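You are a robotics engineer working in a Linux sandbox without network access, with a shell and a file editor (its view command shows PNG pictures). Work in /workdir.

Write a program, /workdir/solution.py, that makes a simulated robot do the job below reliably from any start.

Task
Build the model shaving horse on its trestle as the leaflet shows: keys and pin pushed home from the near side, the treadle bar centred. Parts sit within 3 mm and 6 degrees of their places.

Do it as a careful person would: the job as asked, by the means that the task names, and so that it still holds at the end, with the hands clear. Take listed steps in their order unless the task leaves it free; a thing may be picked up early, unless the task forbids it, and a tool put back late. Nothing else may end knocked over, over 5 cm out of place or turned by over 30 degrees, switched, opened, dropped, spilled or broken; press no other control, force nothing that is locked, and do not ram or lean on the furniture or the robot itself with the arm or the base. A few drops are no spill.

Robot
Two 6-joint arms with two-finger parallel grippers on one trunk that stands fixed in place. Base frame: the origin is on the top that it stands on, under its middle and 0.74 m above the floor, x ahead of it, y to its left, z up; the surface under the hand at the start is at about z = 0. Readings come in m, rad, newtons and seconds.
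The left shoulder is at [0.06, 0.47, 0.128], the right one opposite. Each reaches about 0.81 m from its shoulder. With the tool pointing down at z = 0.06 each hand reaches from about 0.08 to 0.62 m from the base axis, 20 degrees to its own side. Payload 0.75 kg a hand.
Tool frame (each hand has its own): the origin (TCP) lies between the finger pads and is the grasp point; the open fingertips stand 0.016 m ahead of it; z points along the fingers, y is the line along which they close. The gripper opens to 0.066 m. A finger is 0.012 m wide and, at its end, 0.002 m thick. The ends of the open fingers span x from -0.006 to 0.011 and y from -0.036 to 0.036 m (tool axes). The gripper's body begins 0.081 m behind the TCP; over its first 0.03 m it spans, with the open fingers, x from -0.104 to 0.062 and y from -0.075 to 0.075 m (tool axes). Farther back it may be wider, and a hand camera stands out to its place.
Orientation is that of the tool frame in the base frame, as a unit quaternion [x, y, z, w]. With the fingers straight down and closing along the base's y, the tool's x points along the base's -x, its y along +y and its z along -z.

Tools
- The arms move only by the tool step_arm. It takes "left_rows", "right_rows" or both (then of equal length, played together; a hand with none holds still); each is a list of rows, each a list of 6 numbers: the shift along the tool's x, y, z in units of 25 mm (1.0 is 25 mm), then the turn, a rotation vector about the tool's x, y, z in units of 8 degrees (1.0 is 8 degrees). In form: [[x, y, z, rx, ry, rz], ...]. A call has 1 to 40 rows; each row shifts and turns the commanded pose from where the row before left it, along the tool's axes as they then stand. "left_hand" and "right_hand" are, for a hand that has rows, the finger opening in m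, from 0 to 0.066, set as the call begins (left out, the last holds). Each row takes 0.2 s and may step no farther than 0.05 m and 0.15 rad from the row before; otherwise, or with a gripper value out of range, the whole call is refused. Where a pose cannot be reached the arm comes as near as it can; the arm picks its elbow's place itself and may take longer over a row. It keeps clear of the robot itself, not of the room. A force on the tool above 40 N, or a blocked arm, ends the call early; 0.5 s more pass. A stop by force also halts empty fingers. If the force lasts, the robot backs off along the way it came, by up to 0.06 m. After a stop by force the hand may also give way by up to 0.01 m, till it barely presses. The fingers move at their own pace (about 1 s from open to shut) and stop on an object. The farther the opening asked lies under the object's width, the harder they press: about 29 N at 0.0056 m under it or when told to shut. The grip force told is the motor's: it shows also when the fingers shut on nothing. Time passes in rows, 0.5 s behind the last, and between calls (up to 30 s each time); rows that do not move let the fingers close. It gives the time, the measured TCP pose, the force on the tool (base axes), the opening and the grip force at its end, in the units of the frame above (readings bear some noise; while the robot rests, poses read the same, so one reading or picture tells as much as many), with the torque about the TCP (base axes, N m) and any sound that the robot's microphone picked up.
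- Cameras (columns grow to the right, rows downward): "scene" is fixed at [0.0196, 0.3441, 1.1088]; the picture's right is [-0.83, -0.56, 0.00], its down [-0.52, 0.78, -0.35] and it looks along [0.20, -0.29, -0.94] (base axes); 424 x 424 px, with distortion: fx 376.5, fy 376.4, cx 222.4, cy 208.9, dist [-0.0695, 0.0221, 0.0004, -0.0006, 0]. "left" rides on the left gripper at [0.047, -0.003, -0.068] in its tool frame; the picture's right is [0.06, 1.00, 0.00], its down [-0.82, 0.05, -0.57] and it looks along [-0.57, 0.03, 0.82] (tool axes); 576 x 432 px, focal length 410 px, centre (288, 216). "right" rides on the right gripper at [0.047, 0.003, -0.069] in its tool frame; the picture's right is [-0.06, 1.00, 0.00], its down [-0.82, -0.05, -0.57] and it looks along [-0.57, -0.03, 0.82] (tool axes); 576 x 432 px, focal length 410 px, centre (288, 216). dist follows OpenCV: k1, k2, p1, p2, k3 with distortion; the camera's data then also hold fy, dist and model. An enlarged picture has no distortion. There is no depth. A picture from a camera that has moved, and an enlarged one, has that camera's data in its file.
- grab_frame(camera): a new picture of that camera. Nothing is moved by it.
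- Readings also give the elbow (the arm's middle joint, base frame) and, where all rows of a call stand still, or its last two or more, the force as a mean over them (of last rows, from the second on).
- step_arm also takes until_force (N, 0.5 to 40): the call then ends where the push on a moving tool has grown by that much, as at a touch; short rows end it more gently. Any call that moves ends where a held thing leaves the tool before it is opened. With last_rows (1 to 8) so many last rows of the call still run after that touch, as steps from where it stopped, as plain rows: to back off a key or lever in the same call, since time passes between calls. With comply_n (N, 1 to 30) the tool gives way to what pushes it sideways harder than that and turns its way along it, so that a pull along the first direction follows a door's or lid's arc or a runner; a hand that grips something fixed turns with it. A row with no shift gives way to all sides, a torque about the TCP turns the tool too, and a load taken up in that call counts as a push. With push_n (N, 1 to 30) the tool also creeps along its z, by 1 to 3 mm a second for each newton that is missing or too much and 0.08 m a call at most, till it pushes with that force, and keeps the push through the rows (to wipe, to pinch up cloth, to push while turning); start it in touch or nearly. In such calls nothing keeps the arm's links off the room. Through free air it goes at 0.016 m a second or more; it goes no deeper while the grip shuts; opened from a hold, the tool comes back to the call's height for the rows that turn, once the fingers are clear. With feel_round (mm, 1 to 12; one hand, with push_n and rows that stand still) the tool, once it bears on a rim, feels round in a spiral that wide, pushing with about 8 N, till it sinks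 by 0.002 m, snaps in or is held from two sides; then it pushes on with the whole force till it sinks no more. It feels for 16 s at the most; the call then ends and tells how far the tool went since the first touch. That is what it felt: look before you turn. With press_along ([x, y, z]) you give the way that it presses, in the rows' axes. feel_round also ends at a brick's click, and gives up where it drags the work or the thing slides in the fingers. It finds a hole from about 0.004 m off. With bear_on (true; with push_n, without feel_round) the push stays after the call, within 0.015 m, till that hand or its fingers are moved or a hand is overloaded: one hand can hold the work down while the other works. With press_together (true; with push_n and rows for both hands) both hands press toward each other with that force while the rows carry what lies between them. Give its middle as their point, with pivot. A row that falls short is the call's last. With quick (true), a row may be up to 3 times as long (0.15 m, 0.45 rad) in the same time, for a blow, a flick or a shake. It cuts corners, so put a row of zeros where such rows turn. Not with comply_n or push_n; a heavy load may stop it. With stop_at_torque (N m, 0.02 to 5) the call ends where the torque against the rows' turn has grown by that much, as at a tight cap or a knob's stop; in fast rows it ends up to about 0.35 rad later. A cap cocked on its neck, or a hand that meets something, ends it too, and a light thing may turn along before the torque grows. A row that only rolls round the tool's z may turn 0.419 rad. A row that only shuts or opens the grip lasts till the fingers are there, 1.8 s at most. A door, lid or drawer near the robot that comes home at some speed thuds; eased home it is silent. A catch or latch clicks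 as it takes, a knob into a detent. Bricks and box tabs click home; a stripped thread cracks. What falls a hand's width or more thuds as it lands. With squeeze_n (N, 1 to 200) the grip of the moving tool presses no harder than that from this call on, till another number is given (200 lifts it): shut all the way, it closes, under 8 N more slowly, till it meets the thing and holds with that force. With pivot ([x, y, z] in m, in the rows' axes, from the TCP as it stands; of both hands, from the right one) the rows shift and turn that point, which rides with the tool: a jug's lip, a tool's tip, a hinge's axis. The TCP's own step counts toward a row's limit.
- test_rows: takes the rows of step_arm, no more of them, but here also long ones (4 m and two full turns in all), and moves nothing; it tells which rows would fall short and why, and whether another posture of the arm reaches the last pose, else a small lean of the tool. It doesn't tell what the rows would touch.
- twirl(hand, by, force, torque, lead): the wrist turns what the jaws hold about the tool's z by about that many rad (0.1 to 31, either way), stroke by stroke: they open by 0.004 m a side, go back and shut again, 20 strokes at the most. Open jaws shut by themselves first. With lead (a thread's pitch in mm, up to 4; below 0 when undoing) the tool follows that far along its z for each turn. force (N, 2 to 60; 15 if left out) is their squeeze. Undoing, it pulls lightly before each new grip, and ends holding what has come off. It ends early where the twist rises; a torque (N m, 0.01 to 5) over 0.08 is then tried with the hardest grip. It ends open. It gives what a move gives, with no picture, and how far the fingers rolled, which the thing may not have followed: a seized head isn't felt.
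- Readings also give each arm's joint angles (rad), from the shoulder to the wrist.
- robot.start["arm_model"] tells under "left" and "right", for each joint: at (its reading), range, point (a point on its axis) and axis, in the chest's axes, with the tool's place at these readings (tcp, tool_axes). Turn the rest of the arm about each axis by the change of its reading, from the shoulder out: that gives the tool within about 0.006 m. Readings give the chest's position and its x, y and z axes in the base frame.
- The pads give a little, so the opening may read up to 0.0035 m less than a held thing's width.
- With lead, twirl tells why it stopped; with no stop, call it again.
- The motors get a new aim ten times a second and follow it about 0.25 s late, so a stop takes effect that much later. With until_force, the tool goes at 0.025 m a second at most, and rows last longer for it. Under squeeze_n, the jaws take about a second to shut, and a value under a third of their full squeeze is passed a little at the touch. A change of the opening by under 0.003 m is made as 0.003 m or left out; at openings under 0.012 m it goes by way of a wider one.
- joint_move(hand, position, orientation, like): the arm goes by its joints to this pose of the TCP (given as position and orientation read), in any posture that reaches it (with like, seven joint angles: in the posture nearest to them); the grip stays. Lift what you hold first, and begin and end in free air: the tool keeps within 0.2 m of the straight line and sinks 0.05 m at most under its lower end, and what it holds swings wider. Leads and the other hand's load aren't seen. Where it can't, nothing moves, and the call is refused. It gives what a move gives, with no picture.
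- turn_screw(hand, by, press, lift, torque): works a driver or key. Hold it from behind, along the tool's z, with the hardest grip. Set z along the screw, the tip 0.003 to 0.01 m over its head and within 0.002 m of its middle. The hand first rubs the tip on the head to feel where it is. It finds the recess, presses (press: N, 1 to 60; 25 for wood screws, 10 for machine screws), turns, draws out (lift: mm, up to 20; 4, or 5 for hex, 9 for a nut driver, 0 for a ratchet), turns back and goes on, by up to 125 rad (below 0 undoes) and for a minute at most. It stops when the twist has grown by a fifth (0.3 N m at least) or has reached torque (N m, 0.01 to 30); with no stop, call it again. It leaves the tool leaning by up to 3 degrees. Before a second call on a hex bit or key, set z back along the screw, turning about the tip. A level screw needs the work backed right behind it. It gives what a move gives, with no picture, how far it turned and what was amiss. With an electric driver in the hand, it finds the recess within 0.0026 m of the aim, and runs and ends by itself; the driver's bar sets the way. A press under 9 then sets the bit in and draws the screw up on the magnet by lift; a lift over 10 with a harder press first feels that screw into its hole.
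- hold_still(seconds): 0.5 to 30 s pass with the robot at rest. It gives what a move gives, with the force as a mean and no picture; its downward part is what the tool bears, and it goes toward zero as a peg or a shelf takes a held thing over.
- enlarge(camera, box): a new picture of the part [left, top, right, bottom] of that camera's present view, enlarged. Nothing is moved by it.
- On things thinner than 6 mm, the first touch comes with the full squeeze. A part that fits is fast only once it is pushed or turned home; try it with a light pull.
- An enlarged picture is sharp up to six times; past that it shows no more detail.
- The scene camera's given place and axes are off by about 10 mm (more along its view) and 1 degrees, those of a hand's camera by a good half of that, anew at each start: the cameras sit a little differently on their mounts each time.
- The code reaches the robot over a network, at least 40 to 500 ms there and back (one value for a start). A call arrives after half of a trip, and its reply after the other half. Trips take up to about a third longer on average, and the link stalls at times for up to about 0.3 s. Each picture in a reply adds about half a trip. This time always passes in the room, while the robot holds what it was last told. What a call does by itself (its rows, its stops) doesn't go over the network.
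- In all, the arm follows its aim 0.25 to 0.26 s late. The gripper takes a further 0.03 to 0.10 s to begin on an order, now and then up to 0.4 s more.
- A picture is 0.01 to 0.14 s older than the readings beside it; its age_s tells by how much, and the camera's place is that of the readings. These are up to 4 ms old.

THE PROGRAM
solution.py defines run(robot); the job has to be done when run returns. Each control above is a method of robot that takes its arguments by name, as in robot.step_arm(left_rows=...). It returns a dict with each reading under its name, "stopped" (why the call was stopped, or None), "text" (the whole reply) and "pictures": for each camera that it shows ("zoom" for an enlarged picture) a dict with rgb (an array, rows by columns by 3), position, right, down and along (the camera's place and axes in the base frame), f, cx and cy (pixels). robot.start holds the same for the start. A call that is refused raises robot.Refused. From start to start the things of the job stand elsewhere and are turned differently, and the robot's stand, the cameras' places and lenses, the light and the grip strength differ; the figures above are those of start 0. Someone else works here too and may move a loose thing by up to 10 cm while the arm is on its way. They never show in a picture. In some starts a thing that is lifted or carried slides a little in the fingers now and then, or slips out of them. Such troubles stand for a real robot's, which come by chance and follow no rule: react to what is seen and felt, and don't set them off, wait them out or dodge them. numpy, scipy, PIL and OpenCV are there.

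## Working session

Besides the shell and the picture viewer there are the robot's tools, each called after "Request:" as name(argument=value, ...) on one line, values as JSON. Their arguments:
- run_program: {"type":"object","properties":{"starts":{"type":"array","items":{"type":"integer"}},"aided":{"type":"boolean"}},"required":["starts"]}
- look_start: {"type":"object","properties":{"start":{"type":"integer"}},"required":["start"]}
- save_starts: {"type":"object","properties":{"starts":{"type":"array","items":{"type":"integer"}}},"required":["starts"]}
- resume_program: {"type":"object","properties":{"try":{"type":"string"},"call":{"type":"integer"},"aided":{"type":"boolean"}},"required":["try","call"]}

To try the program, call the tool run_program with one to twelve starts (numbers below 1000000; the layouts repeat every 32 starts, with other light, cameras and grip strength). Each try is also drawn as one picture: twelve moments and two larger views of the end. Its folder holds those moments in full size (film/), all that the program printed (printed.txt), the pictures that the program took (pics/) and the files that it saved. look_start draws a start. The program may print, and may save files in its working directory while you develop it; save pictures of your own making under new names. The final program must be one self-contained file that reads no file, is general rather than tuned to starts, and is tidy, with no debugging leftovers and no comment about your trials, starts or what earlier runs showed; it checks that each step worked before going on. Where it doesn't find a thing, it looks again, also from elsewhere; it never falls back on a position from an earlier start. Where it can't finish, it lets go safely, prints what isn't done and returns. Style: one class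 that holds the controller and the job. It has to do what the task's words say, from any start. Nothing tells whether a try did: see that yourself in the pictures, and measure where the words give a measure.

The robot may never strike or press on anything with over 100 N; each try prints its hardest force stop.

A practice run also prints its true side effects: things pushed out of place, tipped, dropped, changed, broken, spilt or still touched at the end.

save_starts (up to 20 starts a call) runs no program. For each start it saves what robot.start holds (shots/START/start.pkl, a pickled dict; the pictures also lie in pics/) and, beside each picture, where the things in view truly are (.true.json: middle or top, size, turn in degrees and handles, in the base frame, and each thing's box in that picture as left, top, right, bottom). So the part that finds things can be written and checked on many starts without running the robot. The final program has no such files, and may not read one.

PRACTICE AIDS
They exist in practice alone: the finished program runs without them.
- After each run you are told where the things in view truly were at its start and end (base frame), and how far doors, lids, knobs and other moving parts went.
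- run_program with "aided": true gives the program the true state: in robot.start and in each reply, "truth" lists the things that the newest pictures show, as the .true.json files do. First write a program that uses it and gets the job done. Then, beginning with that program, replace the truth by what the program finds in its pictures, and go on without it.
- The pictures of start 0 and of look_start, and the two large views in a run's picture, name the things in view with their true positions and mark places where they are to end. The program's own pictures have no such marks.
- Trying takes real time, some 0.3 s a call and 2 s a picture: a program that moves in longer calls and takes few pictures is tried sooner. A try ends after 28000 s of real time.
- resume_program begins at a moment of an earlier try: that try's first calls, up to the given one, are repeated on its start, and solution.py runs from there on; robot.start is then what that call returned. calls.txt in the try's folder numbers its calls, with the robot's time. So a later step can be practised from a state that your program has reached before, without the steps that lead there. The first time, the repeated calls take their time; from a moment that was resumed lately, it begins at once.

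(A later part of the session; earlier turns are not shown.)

```bash
cd /workdir && W=170 ./lg 033_start98 255 345 | head -120; ./tr 033_start98 | cut -c1-250
```

```text
256 A #35 sh 0.67/0.74 [260. 190.][72. 395.] arm [-0.5 0.8 -0.4][0.2 -0.4 0.1] 
256 depth 46.3 off [-1.2 -1. 0.] ang [0.3 0.2 0.] 
258 approach L left [-0.4 0.3 -0.7][-0.1 -0. -0.2] 
260 A #36 sh 0.68/0.77 [265. 216.][65. 395.] arm [-0. -0.1 0.4][-0.1 -0. -0.1] 
260 depth 47.8 off [0.5 0.4 0.] ang [-0. 0.1 0.] 
261 glide L by [0. 0. -10.6] left [-0.2 0.8 -6.][0.5 0.5 0.1] 
263 fit_load sh 0.78 [0.5 -1. 0.2][0.7 -0. -0.4] 
263 A #37 sh 0.67/0.77 [264. 174.][62. 367.] arm [0.5 -0.7 0.2][0. 0.8 -0.2] 
263 depth 43.4 off [1.9 0.9 0.] ang [0.2 0.3 -0.1] 
264 wiggle L r 2.3 left [0.1 0.7 -6.8][1. 0.6 0.2] 
266 fit_grip sh 0.77 gap 43.3 [0.9 -0.1 1.1][0.6 1.6 -0.1]#38 
266 fit_load sh 0.80 [-0.1 -1.4 0.2][-0.1 -0.5 -0.2] 
266 A #39 sh 0.68/0.77 [264. 173.][65. 374.] arm [0.1 -0.5 0.6][-0.1 -0.1 0.1] 
266 depth 44.0 off [0.8 0.4 0.] ang [0.5 0.4 -0.] 
268 approach L left [0.3 0.2 3.1][-0.2 -0.1 0.1] 
270 approach L left [0.6 0.2 1.2][-0. -0.1 0.2] 
272 approach L left [-0.1 0.3 -0.3][-0. -0.1 0.1] 
274 A #40 sh 0.68/0.77 [269. 199.][32. 412.] arm [0.3 0.5 -0.2][0.2 -0.4 0.4] 
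277 fit_camera R #41 sh 0.59 [-2.3 -3.4 -1.9][0.4 -0.9 -0.] 
277 fit_load sh 0.53 [-3.6 3.7 -0.7][-0.3 0.4 -1.9] 
277 A #42 sh 0.62/0.64 [270. 152. 187.][13. 446. 401.] arm [-3.8 3.5 -0.9][-0.2 0.1 -2.3] 
277 depth 47.4 off [-4.3 -4. 0.] ang [0.1 0.1 -2.2] 
279 approach L left [-0.2 -0.7 1.3][-0.2 -0.4 0.1] 
281 approach L left [-0.2 0.3 -1.4][-0.1 0. -0.3] 
283 approach L left [0.1 -1. -0.1][0.1 0.2 0.2] 
285 approach L left [-0.1 0.4 0.3][-0.3 -0.4 0.3] 
287 fit_load sh 0.61 [-5.9 3.1 1.8][0.3 -0.9 1.2] 
287 A #43 sh 0.67/0.71 [272. 217.][15. 456.] arm [-5.5 3.4 1.1][0.3 -0.7 1.3] 
291 fit_camera R #44 sh 0.57 [2.1 -0.6 0.3][0.8 -0. 0.1] 
291 fit_load sh 0.47 [0. 0. 0.][0. 0. 0.] 
291 A #45 sh 0.61/0.62 [261. 183. 138.][26. 390. 439.] arm [1.2 1.3 -0.1][-0.2 -0.3 -0.6] 
291 depth 49.5 off [-5. -4.7 0.] ang [1.5 0.2 0.7] 
293 approach L left [-0.5 -0.5 0.4][-0. 0.3 -0.4] 
295 approach L left [-0.6 0.5 -0.6][0.3 0.2 0.] 
297 approach L left [0.4 -0.6 -0.][-0.2 -0.3 0.] 
299 fit_load sh 0.73 [0.7 -0.9 0.][0. -0.9 0.4] 
299 A #46 sh 0.69/0.77 [278. 206.][61. 403.] arm [1.1 -1.1 0.7][-0.1 -0.8 0.1] 
302 fit_camera R #47 sh 0.59 [-1.6 -2.2 -1.8][0.4 -0.8 0.] 
302 fit_load sh 0.60 [-0.9 3.2 -0.9][0.2 0.8 0.5] 
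302 A #48 sh 0.66/0.71 [276. 208. 185.][31. 461. 395.] arm [-0.7 4.7 -0.8][0.2 1.1 1.] 
302 depth 47.8 off [-4.3 -0.6 0.] ang [0.1 0.2 0.9] 
304 approach L left [-0.1 0.4 -0.5][0.1 0.4 0.] 
306 fit_load sh 0.69 [-0.9 -1.5 1.3][0. -2. -0.1] 
306 A #49 sh 0.69/0.72 [259. 218.][63. 463.] arm [-1.2 -2.2 1.5][-0. -1.2 -0.1] 
310 fit_camera R #50 sh 0.57 [1.3 0.2 1.4][0.5 -0.5 0.1] 
310 fit_load sh 0.59 [1.3 -0.4 -1.4][0.5 0.7 0.1] 
310 A #51 sh 0.65/0.70 [263. 184. 205.][68. 364. 431.] arm [1.5 0.4 -1.4][0.2 0.3 0.1] 
310 depth 48.9 off [3.5 -0.7 0.] ang [1.6 0.3 0.1] 
312 approach L left [-0.7 -1. -0.8][-0. -0.4 -0.2] 
314 approach L left [0.4 0.7 0.6][0.1 0.3 0.3] 
316 approach L left [0.2 -0.4 0.2][-0.1 0. 0.1] 
318 fit_load sh 0.74 [4.3 -6. -0.4][-0.1 0.4 0.3] 
318 A #52 sh 0.70/0.79 [263. 224.][26. 411.] arm [5.8 -8.1 -0.2][-0.3 0.7 0.4] 
321 fit_camera R #53 sh 0.59 [-1.3 -0.3 -2.2][0.4 -0.9 0.2] 
321 fit_load sh 0.56 [0.9 -1.6 -0.9][0. -0. -0.9] 
321 A #54 sh 0.64/0.67 [276. 104. 219.][2. 469. 412.] arm [1.3 -1. -0.8][0.2 -0.1 -0.5] 
321 depth 46.4 off [8.3 5.8 0.] ang [-1.4 -0.2 -0.4] 
323 approach L left [0.2 -0.1 -2.5][0. 0.1 0.] 
325 approach L left [0.2 0.3 1.9][0.1 -0.2 0.2] 
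327 approach L left [-0.1 0.3 1.][0. -0.3 -0.1] 
329 approach L left [-0.1 -0.4 0.3][-0.1 -0.1 -0.1] 
331 fit_load sh 0.50 [0. 0. 0.][0. 0. 0.] 
331 A #55 sh 0.63/0.62 [257. 150.][6. 451.] arm [-2.3 0.4 -0.5][-0.3 1.2 -1.6] 
335 fit_camera R #56 sh 0.56 [2.4 2.5 0.8][0.9 -0.4 0.6] 
335 fit_load sh 0.53 [-3.8 3.8 1.8][0.3 -1.8 -1.4] 
335 A #57 sh 0.64/0.68 [273. 199. 199.][2. 375. 420.] arm [-4.3 3.2 1.3][-0. -2.6 -1.1] 
335 depth 48.3 off [-4.4 -6.7 0.] ang [1.7 -0.2 -2.8] 
337 approach L left [-0.2 -0.4 0.7][-0.1 0.2 0.2] 
339 fit_load sh 0.68 [1. -1.3 -0.3][-0. 0.2 -0.1] 
339 A #58 sh 0.67/0.74 [259. 193.][8. 411.] arm [1.7 -0.5 -0.][-0.2 1. 0.3] 
343 fit_camera R sh 0.61 [-1.5 -0.1 -2.][0.3 -0.8 0.2] 
343 fit_load sh 0.54 [-2.2 4.7 -0.5][-0.4 0.5 -0.4] 
343 A #59 sh 0.63/0.65 [272. 196. 153.][8. 461. 407.] arm [-2.3 5.4 -0.5][-0.3 0.2 -0.2] 
343 depth 47.4 off [-5.4 -1.5 0.] ang [-1. -0.5 -0.] 
345 approach L left [0.2 0.6 0.8][-0.2 -0. -0.] 
83 [367.  35.] -90.0
136 [367.  35.] -90.0 riser[-155  0 136]0/0
197 [367.  35.] -90.0 riser[-155  0 136]0/0 riser[-95  0 136]0/0
538 [366.  40.] -90.0 riser[-155  -1 136]0/1 riser[-95 -1 136]0/1 bridge[-69 -1 146]0/3
572 [366.  40.] -90.0 riser[-155  -1 136]0/1 riser[-95 -1 136]0/1 bridge[-69 -1 146]0/3
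605 [366.  40.] -90.0 riser[-155  -1 136]0/1 riser[-95 -1 136]0/1 bridge[-69 -1 146]0/3
641 [366.  40.] -90.0 riser[-155  -1 136]0/1 riser[-95 -1 136]0/1 bridge[-69 -1 146]0/3
679 [366.  40.] -90.0 riser[-155  -1 136]0/1 riser[-95 -1 136]0/1 bridge[-69 -1 146]0/3
715 [366.  40.] -90.0 riser[-155  -1 136]0/1 riser[-95 -1 136]0/1 bridge[-69 -1 146]0/3
744 [366.  40.] -90.0 riser[-155  -1 136]0/1 riser[-95 -1 136]0/1 bridge[-69 -1 146]0/3
777 [366.  40.] -90.0 riser[-155  -1 136]0/1 riser[-95 -1 136]0/1 bridge[-69 -1 146]0/3
804 [366.  40.] -90.0 riser[-155  -1 136]0/1 riser[-95 -1 136]0/1 bridge[-69 -1 146]0/3
839 [366.  40.] -90.0 riser[-155  -1 136]0/1 riser[-95 -1 136]0/1 bridge[-69 -1 146]0/3
868 [366.  40.] -90.0 riser[-155  -1 136]0/1 riser[-95 -1 136]0/1 bridge[-69 -1 146]0/3
902 [366.  40.] -90.0 riser[-155  -1 136]0/1 riser[-95 -1 136]0/1 bridge[-69 -1 146]0/3
```

```bash
cd /workdir && ./ov 033_start98 3 40a 40b 41 43b 42 && python3 -c "
import cv2,glob
a=cv2.imread(glob.glob('runs/033_start98/ov/042*')[0]); b=cv2.imread(glob.glob('runs/033_start98/ov/045*')[0]); c=cv2.imread(glob.glob('runs/033_start98/ov/054*')[0])
import numpy as np
print(a.shape)
cv2.imwrite('/tmp/m.png',np.concatenate([a,b,c],0))"
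```

```text
(432, 1728, 3)
```

View /tmp/m.png

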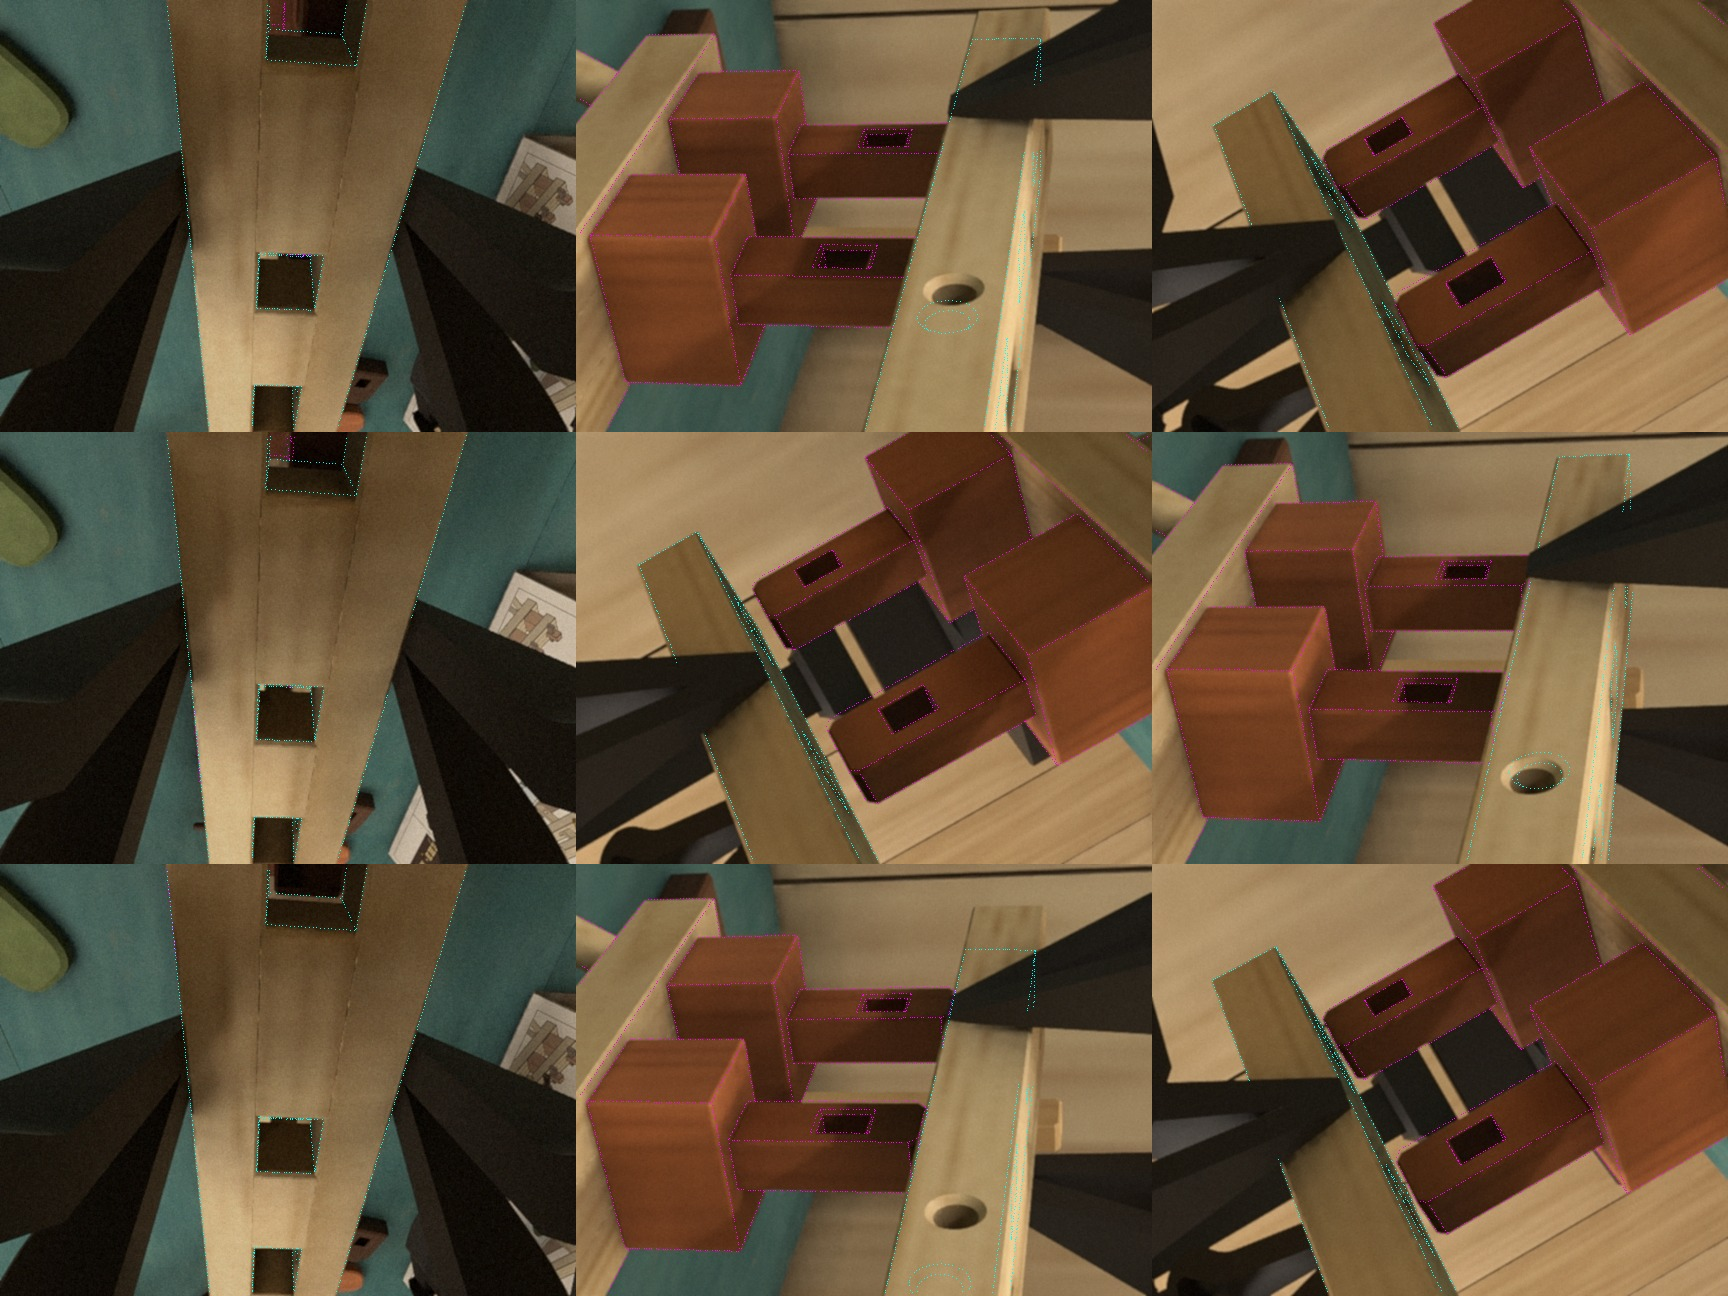

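```bash
cd /workdir && sed -n 95,228p src/a_geometry.py; df -h /workdir | tail -1; du -sh runs | tail -1; python3 -c "
import pickle
d=pickle.load(open('runs/033_start98/truth538.pkl','rb')); print(d if isinstance(d,dict) and 0 else (d['things'] if isinstance(d,dict) else d)[:2])"; ls runs/033_start98/pics | tail -4; tail -3 runs/033_start98/calls.txt | cut -c1-200
```

```text
def turned(axis, degrees):
    return pose(rotation=spin(axis, np.multiply(degrees, DEG)))


def at(x=0.0, y=0.0, z=0.0):
    """A shift given in mm."""
    return pose(np.array([x, y, z]) * MM)


# ---------------------------------------------------------------- solid models (drawn in mm)

def rectangle(width, depth, x=0.0, y=0.0):
    return np.array([[1, 1], [-1, 1], [-1, -1], [1, -1]]) * [width / 2, depth / 2] + [x, y]


def circle(diameter, x=0.0, y=0.0, corners=16):
    angles = np.arange(corners) * 2 * np.pi / corners
    return np.c_[np.cos(angles), np.sin(angles)] * diameter / 2 + [x, y]


def inset(outline, by):
    """A convex, anticlockwise outline with all its sides moved inward."""
    along = unit(np.roll(outline, -1, 0) - outline)
    inward = np.c_[-along[:, 1], along[:, 0]]
    before = np.roll(inward, 1, 0)
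    return outline + by * (inward + before) / (1 + np.sum(inward * before, 1))[:, None]


def superellipse(width, depth, corners=24):
    rim = circle(2, corners=corners).round(9)
    return np.sign(rim) * np.abs(rim) ** 0.6 * [width / 2, depth / 2]


def loft(sections, stuff=None, axis='z'):
    """A piece through (height, outline) sections; with no stuff it is a hole.

    Along y, outlines are drawn in x and z.
    """
    rings = np.array([np.c_[outline, np.full(len(outline), height)] for height, outline in sections]) * MM
    if axis == 'y':
        rings = rings[:, ::-1][:, :, [0, 2, 1]]
    return Record(rings=rings, stuff=stuff)


def prism(outline, low, high, stuff=None, chamfers=(0, 0), axis='z'):
    """A straight piece with chamfered ends; a hole's chamfers widen it."""
    sections = [(low + chamfers[0], outline), (high - chamfers[1], outline)]
    side = 1 if stuff else -1
    if chamfers[0]:
        sections.insert(0, (low, inset(outline, side * chamfers[0])))
    if chamfers[1]:
        sections.append((high, inset(outline, side * chamfers[1])))
    return loft(sections, stuff, axis)


def bore(outline, near, far, sink=0.0):
    """A hole along y, countersunk at its near end."""
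    return prism(outline, near, far, None, (sink, 0), 'y')


def piece_edges(piece):
    """The edges of a piece, as their two ends and the normals of the two faces beside them."""
    rings = piece.rings
    after = np.roll(rings, -1, 1)
    sides = unit(np.cross(after[1:] - rings[:-1], rings[1:] - after[:-1])) * (1 if piece.stuff else -1)
    caps = [np.broadcast_to(way * unit(np.cross(ring, np.roll(ring, -1, 0)).sum(0)), (1,) + ring.shape)
            for way, ring in ((-1, rings[0]), (1, rings[-1]))]
    faces = np.concatenate([caps[0], sides, caps[1]])
    around = np.stack([rings, after, faces[:-1], faces[1:]], 2)
    lengthwise = np.stack([rings[:-1], rings[1:], sides, np.roll(sides, 1, 1)], 2)
    return np.concatenate([around.reshape(-1, 4, 3), lengthwise.reshape(-1, 4, 3)])


def bounding_planes(points):
    equations = ConvexHull(points).equations
    return equations[np.unique(equations.round(5), axis=0, return_index=True)[1]]


def solid(*pieces, spacing=0.6 * MM, steps=1):
    """A model made of convex pieces and holes, with samples along its edges and boxes that cover it in steps."""
    edges = np.concatenate([piece_edges(piece) for piece in pieces])
    counts = np.maximum(1, np.linalg.norm(edges[:, 1] - edges[:, 0], axis=1) // spacing).astype(int)
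    share = np.concatenate([(np.arange(n) + 0.5) / n for n in counts])[:, None]
    edges = np.repeat(edges, counts, 0)
    cells, signs = [], []
    for piece in pieces:
        spans = [piece.rings] if piece.stuff else [piece.rings[i:i + 2] for i in range(len(piece.rings) - 1)]
        cells += [bounding_planes(span.reshape(-1, 3)) for span in spans]
        signs += [1.0 if piece.stuff else -1.0] * len(spans)
    corners = np.concatenate([piece.rings.reshape(-1, 3) for piece in pieces if piece.stuff])
    middle = (corners.min(0) + corners.max(0)) / 2
    layers = [piece.rings for piece in pieces if piece.stuff] if steps == 1 else [
        np.linspace(*piece.rings, steps + 1)[k:k + 2] for piece in pieces for k in range(steps)]
    bounds = np.array([[rings.min((0, 1)), rings.max((0, 1))] for rings in layers])
    return Record(pieces=pieces, corners=corners, middle=middle, spacing=spacing, bounds=bounds,
                  stuffs=sorted({piece.stuff for piece in pieces} - {None}),
                  radius=np.linalg.norm(corners - middle, axis=1).max(),
                  points=edges[:, 0] + share * (edges[:, 1] - edges[:, 0]),
                  tangents=unit(edges[:, 1] - edges[:, 0]), normals=edges[:, 2:],
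                  sharp=np.sum(edges[:, 2] * edges[:, 3], 1) < np.cos(35 * DEG),
                  rank=np.arange(len(edges)) * 0.6180339887 % 1,
                  planes=np.concatenate(cells), signs=np.array(signs),
                  starts=np.cumsum([0] + [len(cell) for cell in cells[:-1]]))


def thickness(model, frame, eye, points):
    """How much of a model's material lies between the eye and each point."""
    back = inverse(frame)
    eye = place(back, eye)
    rays = place(back, points) - eye
    lengths = np.linalg.norm(rays, axis=1)
    rays = rays / lengths[:, None]
    near = np.linalg.norm(np.cross(rays, model.middle - eye), axis=1) < model.radius
    result = np.zeros(len(points))
    if near.any():
        slope = (rays[near] @ model.planes[:, :3].T).astype(np.float32)
        slope[slope == 0] = 1e-12
        reach = -(model.planes[:, :3] @ eye + model.planes[:, 3]).astype(np.float32) / slope
        enter = np.maximum.reduceat(np.where(slope < 0, reach, 0), model.starts, 1)
        leave = np.minimum.reduceat(np.where(slope > 0, reach, 9), model.starts, 1)
        chords = np.minimum(leave, lengths[near, None]) - np.maximum(enter, 0)
        result[near] = np.maximum(chords, 0) @ model.signs
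    return result


def covering_balls(model):
    """Balls (x, y, z and radius) that together hold a model."""
    balls = []
    for low, high in model.bounds:
        counts = np.ceil((high - low) / np.clip((high - low).min(), 8 * MM, 0.12 * model.radius + 8 * MM) - 0.01)
        cell = (high - low) / counts
        balls += [[*low + (np.array(index) + 0.5) * cell, np.linalg.norm(cell) / 2] for index in np.ndindex(*counts.astype(int))]
    return np.array(balls)
/dev/vda        252G  4.2G   77G   6% /
2.3G	runs
[{'name': 'model trestle', 'centre': [0.366, 0.04, 0.064], 'size': [0.41, 0.13, 0.128], 'yaw': -90.0, 'tilt': 0, 'foot_top_z': [0.0, 0.128]}, {'name': 'cherry riser', 'centre': [0.365, 0.195, 0.136], 'size': [0.03, 0.042, 0.09], 'yaw': -90.0, 'tilt': 1, 'foot_top_z': [0.091, 0.182]}]
992_right.json
992_right.png
995_right.json
995_right.png
938 2021.6 s step_arm
939 2022.7 s joint_move
940 2028.9 s step_arm
```

```bash
cd /workdir && cat src/h_plan.py
```

```text
    # ------------------------------------------------------------ choosing grips

    @staticmethod
    def ease(arm, tools):
        """The postures for stacks of tool poses, and for each stack a cost that is endless if it is out of reach."""
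        postures = joints_for(arm.chain, tools)
        room = np.minimum(joint_room(postures), 5 * (np.nan_to_num(wrist_radius(postures)) - 0.11)).min(0)
        smooth = np.abs(postures - postures[0]).max((0, -1)) < 0.9
        stretch = np.maximum(0.95 - postures[..., 2].min(0), 0)
        costs = 0.045 / (np.abs(room) + 0.005) + 1.2 * (1 + tools[0, ..., 2, 2]) + 12 * stretch ** 2
        return postures, np.where((room > 0.012) & smooth, costs, np.inf)

    def grip_costs(self, arm, thing, grips, frames, lead):
        """For each pose of a part and each grip, the cost of taking or leaving it there and carrying it by a lead."""
        tools, boxes = frames[:, None] @ grips.tools, self.obstacles([thing])
        table, chosen = np.full(tools.shape[:2], np.inf), tools[..., 2, 2] < 0.3
        chosen[chosen] = np.all(box_distances(boxes, place(tools[chosen], HAND_BALLS[[0, 6, 8, 10], :3])) > 0.018, -1)
        tools, widths = tools[chosen], np.broadcast_to(grips.widths, chosen.shape)[chosen]
        postures, costs = self.ease(arm, np.stack([tools, tools @ RETREAT, shifted(tools, lead), shifted(tools, lead / 2)]))
        for width, stage in itertools.product(np.unique(widths), range(len(postures))):
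            balls = np.r_[HAND_BALLS, finger_balls(opening_for(width) if stage < 2 else width)]
            which = np.isfinite(costs) & (widths == width)
            room = free_room(arm.chain, postures[stage][which], balls, boxes, padding=6 * MM)
            costs[which] += np.where(room > 0.5 * MM, 1 * MM / (np.abs(room) + 0.5 * MM), np.inf)
        table[chosen] = costs
        return table

    def way_out(self, step, side):
        return -side * self.parts[step.on].frame[:3, :3] @ step.way

    def homes(self, step):
        """The poses in which a step's part is in its place."""
        return self.parts[step.on].frame @ step.seat @ step.kind.same

    def stroke(self, arm, thing, step, side, start, end):
        """A move of a part from one depth, or from outside, to another; with each grip's cost and home pose."""
        grips, out = grips_on(thing.kind.name), self.way_out(step, side)
        frames = shifted(self.homes(step), out * end)
        lead = out * (step.gate + STANDOFF - end) + HEADROOM if start is None else out * (start - end)
        costs = self.grip_costs(arm, thing, grips, frames, lead) + grips.costs
        if start is None and step.level:
            mouths = pose(place(frames, thing.kind.tip[None]) + out * (step.watched - step.gate))
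            mouths = (inverse(frames[:, None] @ grips.tools @ arm.mount) @ mouths)[..., :3, 3]
            costs += 2 * (np.abs(mouths[..., 1]) > 0.46 * mouths[..., 2])
        elif start is not None and np.isfinite(costs).any():
            costs += self.grip_costs(arm, thing, grips, shifted(frames, lead), np.zeros(3)) / 2
        return Record(arm=arm, step=step, side=side, end=end, costs=costs.min(0), homes=costs.argmin(0))

    def first_strokes(self, thing, step):
        """The strokes that bring a part from outside either home, or to a pause from which it can be got home."""
        strokes = []
        for side in (1, -1) if step.kind is BAR else (1,):
            strokes += [self.stroke(arm, thing, step, side, None, 0.0) for arm in self.arms]
            if len(step.ends) > 1:
                rest = min(self.stroke(arm, thing, step, side, step.ends[1], 0.0).costs.min() for arm in self.arms)
                pauses = [self.stroke(arm, thing, step, side, None, step.ends[-1]) for arm in self.arms if np.isfinite(rest)]
                strokes += [changed(each, costs=each.costs + rest + 1) for each in pauses]
        return strokes

    def plan_onward(self, thing, step):
        """The plan to take a part that is partway in as far as one grip can."""
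        strokes, side = [], thing.stroke.side
        for end in step.ends[(step.ends < thing.depth - 4 * MM) | (step.ends == 0)]:
            strokes += [self.stroke(arm, thing, step, side, thing.depth, end) for arm in self.arms]
            if min(each.costs.min() for each in strokes) < 5:
                break
        stroke = min(strokes, key=lambda each: each.costs.min() + 100 * each.end)
        best = self.cheapest(stroke.costs, thing)
        thing.frame = thing.frame @ inverse(step.kind.same[thing.stroke.home]) @ step.kind.same[stroke.homes[best]]
        thing.stroke = changed(stroke, home=stroke.homes[best])
        return Record(cost=stroke.costs[best], arm=stroke.arm, grip=some_grips(grips_on(thing.kind.name), [best]),
                      stroke=thing.stroke)

    def cheapest(self, costs, thing):
        """The number of a low cost, chosen the more at random the more often the part has given trouble."""
        return np.argmin(costs + thing.failures * self.random.uniform(0, 0.5, len(costs)))

    def free_spots(self, thing, height=0.0):
        """Some poses in which a part could be let go at a height over the table, with room all round."""
        balls, count = thing.kind.balls, 12000
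        x, y, yaw = self.random.uniform((0.06, -0.5, -np.pi), (0.58, 0.5, np.pi), (count, 3)).T
        rests = np.array(thing.kind.rests)[self.random.integers(len(thing.kind.rests), size=count)]
        frames = pose(np.c_[x, y, np.full(count, height)], spin(Z, yaw)) @ rests @ self.random.choice(thing.kind.same, count)
        room = box_distances(self.obstacles([thing])[1:], place(frames, balls[:, :3])) - balls[:, 3]
        return frames[room.min(1) > 12 * MM]

    def best_spot(self, thing, spots, legs):
        """The spot that is cheapest for all the legs, each an arm and its grips: the cost, the pose and the first grip."""
        legs = [(arm, some_grips(grips, np.argsort(grips.costs)[:min(60, np.isfinite(grips.costs).sum())])) for arm, grips in legs]
        rough = np.zeros(len(spots))
        for arm, grips in legs:
            tools = spots[:, None] @ grips.tools
            costs = np.full(tools.shape[:2], np.inf)
            level = (tools[..., 2, 2] < -0.3) & (place(tools, finger_balls(0.02)[:6, :3])[..., 2].min(-1) > -3 * MM)
            costs[level] = self.ease(arm, tools[level][None])[1]
            rough = rough + (costs + grips.costs).min(1, initial=np.inf)
            spots, rough = spots[np.isfinite(rough)], rough[np.isfinite(rough)]
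        if not len(spots):
            return np.inf, None, None
        spots = spots[np.argsort(rough + self.random.uniform(0, 0.8, len(rough)))[:150]]
        tables = [self.grip_costs(arm, thing, grips, spots, LIFT) + grips.costs for arm, grips in legs]
        totals = sum(table.min(1) for table in tables)
        best = totals.argmin()
        return totals[best], spots[best], some_grips(legs[0][1], [tables[0][best].argmin()])

    def finishing_legs(self, thing, strokes):
        """Each arm with its grips, costed by the cheapest of its strokes."""
        grips = grips_on(thing.kind.name)
        return [(arm, changed(grips, costs=np.min([each.costs for each in strokes if each.arm is arm], 0))) for arm in self.arms]

    def plan(self, thing, strokes):
        """The arm and grip to take a loose part with, and its stroke if it need not be laid down and taken anew."""
        grips = grips_on(thing.kind.name)
        taking = {arm.name: self.grip_costs(arm, thing, grips, thing.frame[None], LIFT)[0] for arm in self.arms}
        stroke = min(strokes, key=lambda each: (taking[each.arm.name] + each.costs).min())
        costs = taking[stroke.arm.name] + stroke.costs
        best = self.cheapest(costs, thing)
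        plans = [Record(cost=costs[best], arm=stroke.arm, grip=some_grips(grips, [best]), stroke=changed(stroke, home=stroke.homes[best]))]
        if plans[0].cost > 8:
            spots = self.free_spots(thing)
            for arm, leg in itertools.product(self.arms, self.finishing_legs(thing, strokes)):
                cost, _, grip = self.best_spot(thing, spots, [(arm, changed(grips, costs=taking[arm.name] + grips.costs)), leg])
                plans.append(Record(cost=cost + 2, arm=arm, grip=grip, stroke=None))
        for askew, arm in itertools.product((False, True), self.arms):
            if min(each.cost for each in plans) > 12:
                grips = grips_on(thing.kind.name, askew)
                costs = self.grip_costs(arm, thing, grips, thing.frame[None], LIFT)[0] + grips.costs
                best = self.cheapest(costs, thing)
                plans.append(Record(cost=costs[best] + 9, arm=arm, grip=some_grips(grips, [best]), stroke=None))
        return min(plans, key=lambda each: each.cost)
```

```bash
cd /workdir && cat dev/ed.py | head -30; sed -n 1,60p src/d_arm.py | grep -nE "^[A-Z_, ]+ =" ; grep -nE "^[A-Z_, ]+ =" src/d_arm.py src/a_geometry.py src/c_vision2.py | cut -c1-200; sed -n '/^def grips_on/,/^$/p' src/d_arm.py; sed -n '/def grips_on/,/^def [a-z_]*(.*/p' src/d_arm.py | tail -32; sed -n '/^def resting_freedom/,/^$/p;/^def lens_freedom/,/^$/p' src/*.py
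```

```text
import os
def _p(path): return '/workdir/'+path if '/' in path or '.' in path else f'/workdir/src/{path}.py'
def sub(path,old,new):
    path=_p(path); s=open(path).read(); assert s.count(old)==1,(path,old[:50],s.count(old)); open(path,'w').write(s.replace(old,new))
def between(path,a,b,new):
    path=_p(path); s=open(path).read(); i=s.index(a); j=s.index(b,i) if b else len(s); open(path,'w').write(s[:i]+new+s[j:])
5:HANDS = ('left', 'right')
6:JOINT_SLOTS = [0, 1, 3, 4, 5, 6]
7:JOINT_LIMITS = np.array([[-1.08, -1.0, 0.4, -2.6, 0.25, -2.95], [1.315, 1.16, 2.8, 2.6, 2.16, 2.95]])
8:RUN_UP = np.array([0.006, 0.008, 0.007, 0.008, 0.008, 0.008])
9:UPPER_ARM, FOREARM, HAND_LENGTH = np.array([0.05955, 0.0, 0.3]), 0.3, 0.19974
10:WRIST_TO_TOOL = np.array([[0.0, 0, 1], [0, 1, 0], [-1, 0, 0]])
11:WIDE_OPEN, FINGER_TIP = 0.066, 0.016
12:NEAR_RIGHT_CORNER = (-0.04, -0.61)
13:SURVEY_PLACES = ((0.3, 0.4), (0.53, 0.42), (0.53, 0.14), (0.33, 0.0), (0.14, 0.17))
15:TRESTLE_VIEWS = ((80, 0.33, 0, 0, 0.08), (50, 0.38, 30, 40, 0.08), (50, 0.38, -30, -40, 0),
17:GLANCES = np.array([*turned(X, [0, 16]), *turned(Y, [-21, 21])])
18:WINDOW, HOVER, PINCH_GAP = 0.055, 0.0025, 0.0325
19:STANDOFF, HEADROOM, LIFT, RETREAT = 0.014, 0.008 * Z, 0.04 * Z, at(z=-40)
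22:UPPER_BALLS = MM * np.array([[0, 0, 120, 32], [0, 0, 180, 32], [0, 0, 240, 35], [5, 0, 295, 42], [60, 0, 300, 48]])
23:FORE_BALLS = MM * np.array([[x, 0, 0, 32] for x in (70, 110, 150)] + [[x, 0, 0, 45] for x in (200, 250, 300)])
24:HAND_BALLS = MM * np.array([[0, y, -85, 24] for y in range(-60, 61, 20)] + [
src/d_arm.py:5:HANDS = ('left', 'right')
src/d_arm.py:6:JOINT_SLOTS = [0, 1, 3, 4, 5, 6]
src/d_arm.py:7:JOINT_LIMITS = np.array([[-1.08, -1.0, 0.4, -2.6, 0.25, -2.95], [1.315, 1.16, 2.8, 2.6, 2.16, 2.95]])
src/d_arm.py:8:RUN_UP = np.array([0.006, 0.008, 0.007, 0.008, 0.008, 0.008])
src/d_arm.py:9:UPPER_ARM, FOREARM, HAND_LENGTH = np.array([0.05955, 0.0, 0.3]), 0.3, 0.19974
src/d_arm.py:10:WRIST_TO_TOOL = np.array([[0.0, 0, 1], [0, 1, 0], [-1, 0, 0]])
src/d_arm.py:11:WIDE_OPEN, FINGER_TIP = 0.066, 0.016
src/d_arm.py:12:NEAR_RIGHT_CORNER = (-0.04, -0.61)
src/d_arm.py:13:SURVEY_PLACES = ((0.3, 0.4), (0.53, 0.42), (0.53, 0.14), (0.33, 0.0), (0.14, 0.17))
src/d_arm.py:15:TRESTLE_VIEWS = ((80, 0.33, 0, 0, 0.08), (50, 0.38, 30, 40, 0.08), (50, 0.38, -30, -40, 0),
src/d_arm.py:17:GLANCES = np.array([*turned(X, [0, 16]), *turned(Y, [-21, 21])])
src/d_arm.py:18:WINDOW, HOVER, PINCH_GAP = 0.055, 0.0025, 0.0325
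src/d_arm.py:19:STANDOFF, HEADROOM, LIFT, RETREAT = 0.014, 0.008 * Z, 0.04 * Z, at(z=-40)
src/d_arm.py:22:UPPER_BALLS = MM * np.array([[0, 0, 120, 32], [0, 0, 180, 32], [0, 0, 240, 35], [5, 0, 295, 42], [60, 0, 300, 48]])
src/d_arm.py:23:FORE_BALLS = MM * np.array([[x, 0, 0, 32] for x in (70, 110, 150)] + [[x, 0, 0, 45] for x in (200, 250, 300)])
src/d_arm.py:24:HAND_BALLS = MM * np.array([[0, y, -85, 24] for y in range(-60, 61, 20)] + [
src/a_geometry.py:20:MM = 0.001
src/a_geometry.py:21:DEG = np.pi / 180
src/a_geometry.py:22:X, Y, Z = np.eye(3)
src/c_vision2.py:6:STUFFS = {'table': ((0, 0, -0.1), (0.05, 0.04, 0.4)), 'maple': ((0.29, -0.25, 0.4), (0.045, 0.07, 0.38)),
def grips_on(name, askew=False):
    """The grips that lie flat on a part's faces, or else some that are askew and will only do to carry it."""
    kind = next(each for each in KIT if each.name == name)
    boxes, random, grips = [box(*ends) for ends in kind.model.bounds], np.random.default_rng(2), []
    for (point, axis, width, cost), side in itertools.product(kind.grips, (1, -1)):
        angles, backs = np.reshape(np.meshgrid(np.arange(0, 360, 7.5) * DEG, np.array([0, 7, 10.5, 13]) * MM), (2, -1))
        angles, backs = (np.tile(values, 60 if askew else 1) for values in (angles, backs))
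        skews, slides = askew * random.normal(0, [[[15 * DEG]], [[0.2 * kind.model.radius]]], (2, len(angles), 3)) * (1 - axis)
        along = spin(axis, angles) @ np.roll(axis, 1)
        across = np.broadcast_to(side * axis, along.shape)
        axes = Rotation.from_rotvec(skews).as_matrix() @ np.stack([np.cross(across, along), across, along], -1)
        tools = pose(np.multiply(point, MM) + slides - axes[..., 2] * backs[:, None], axes)
        slant = np.linalg.norm(skews, axis=1)
        widths = np.round((width + 10 * np.sin(slant)) / np.cos(slant)) * MM
        toes = place(tools, [[0, 0, FINGER_TIP - 3 * MM]]) + axes[:, None, :, 1] * (0.49 * width * MM / np.cos(slant))[:, None, None] * [[-1], [1]]
        keep = (box_distances(boxes, toes) < 0).all(1) & (widths < WIDE_OPEN - 4 * MM) & (slant < 35 * DEG)
        for each in np.unique(widths[keep]):
            balls, chosen = np.r_[HAND_BALLS + [0, 0, 0, 8 * MM], finger_balls(each + 2 * MM)], keep & (widths == each)
            keep[chosen] = np.all(box_distances(boxes, place(tools[chosen], balls[:, :3])) > balls[:, 3], 1)
        costs = cost + 0.7 * (backs / 0.013) ** 3 + 4 * slant + 20 * np.linalg.norm(slides, axis=1)
        grips.append((tools[keep], widths[keep], costs[keep]))
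    return grip_set(*map(np.concatenate, zip(*grips)))

def grips_on(name, askew=False):
    """The grips that lie flat on a part's faces, or else some that are askew and will only do to carry it."""
    kind = next(each for each in KIT if each.name == name)
    boxes, random, grips = [box(*ends) for ends in kind.model.bounds], np.random.default_rng(2), []
    for (point, axis, width, cost), side in itertools.product(kind.grips, (1, -1)):
        angles, backs = np.reshape(np.meshgrid(np.arange(0, 360, 7.5) * DEG, np.array([0, 7, 10.5, 13]) * MM), (2, -1))
        angles, backs = (np.tile(values, 60 if askew else 1) for values in (angles, backs))
        skews, slides = askew * random.normal(0, [[[15 * DEG]], [[0.2 * kind.model.radius]]], (2, len(angles), 3)) * (1 - axis)
        along = spin(axis, angles) @ np.roll(axis, 1)
        across = np.broadcast_to(side * axis, along.shape)
        axes = Rotation.from_rotvec(skews).as_matrix() @ np.stack([np.cross(across, along), across, along], -1)
        tools = pose(np.multiply(point, MM) + slides - axes[..., 2] * backs[:, None], axes)
        slant = np.linalg.norm(skews, axis=1)
        widths = np.round((width + 10 * np.sin(slant)) / np.cos(slant)) * MM
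        toes = place(tools, [[0, 0, FINGER_TIP - 3 * MM]]) + axes[:, None, :, 1] * (0.49 * width * MM / np.cos(slant))[:, None, None] * [[-1], [1]]
        keep = (box_distances(boxes, toes) < 0).all(1) & (widths < WIDE_OPEN - 4 * MM) & (slant < 35 * DEG)
        for each in np.unique(widths[keep]):
            balls, chosen = np.r_[HAND_BALLS + [0, 0, 0, 8 * MM], finger_balls(each + 2 * MM)], keep & (widths == each)
            keep[chosen] = np.all(box_distances(boxes, place(tools[chosen], balls[:, :3])) > balls[:, 3], 1)
        costs = cost + 0.7 * (backs / 0.013) ** 3 + 4 * slant + 20 * np.linalg.norm(slides, axis=1)
        grips.append((tools[keep], widths[keep], costs[keep]))
    return grip_set(*map(np.concatenate, zip(*grips)))


def opening_for(width):
def resting_freedom(model, frame, shift, yaw, height=0.0, tilt=0.0):
    return freedom(place(frame, model.middle), [shift, shift, height], [tilt, tilt, yaw])

def lens_freedom(view, shift, angle):
    return freedom(view.frame[:3, 3], shift, angle)
```

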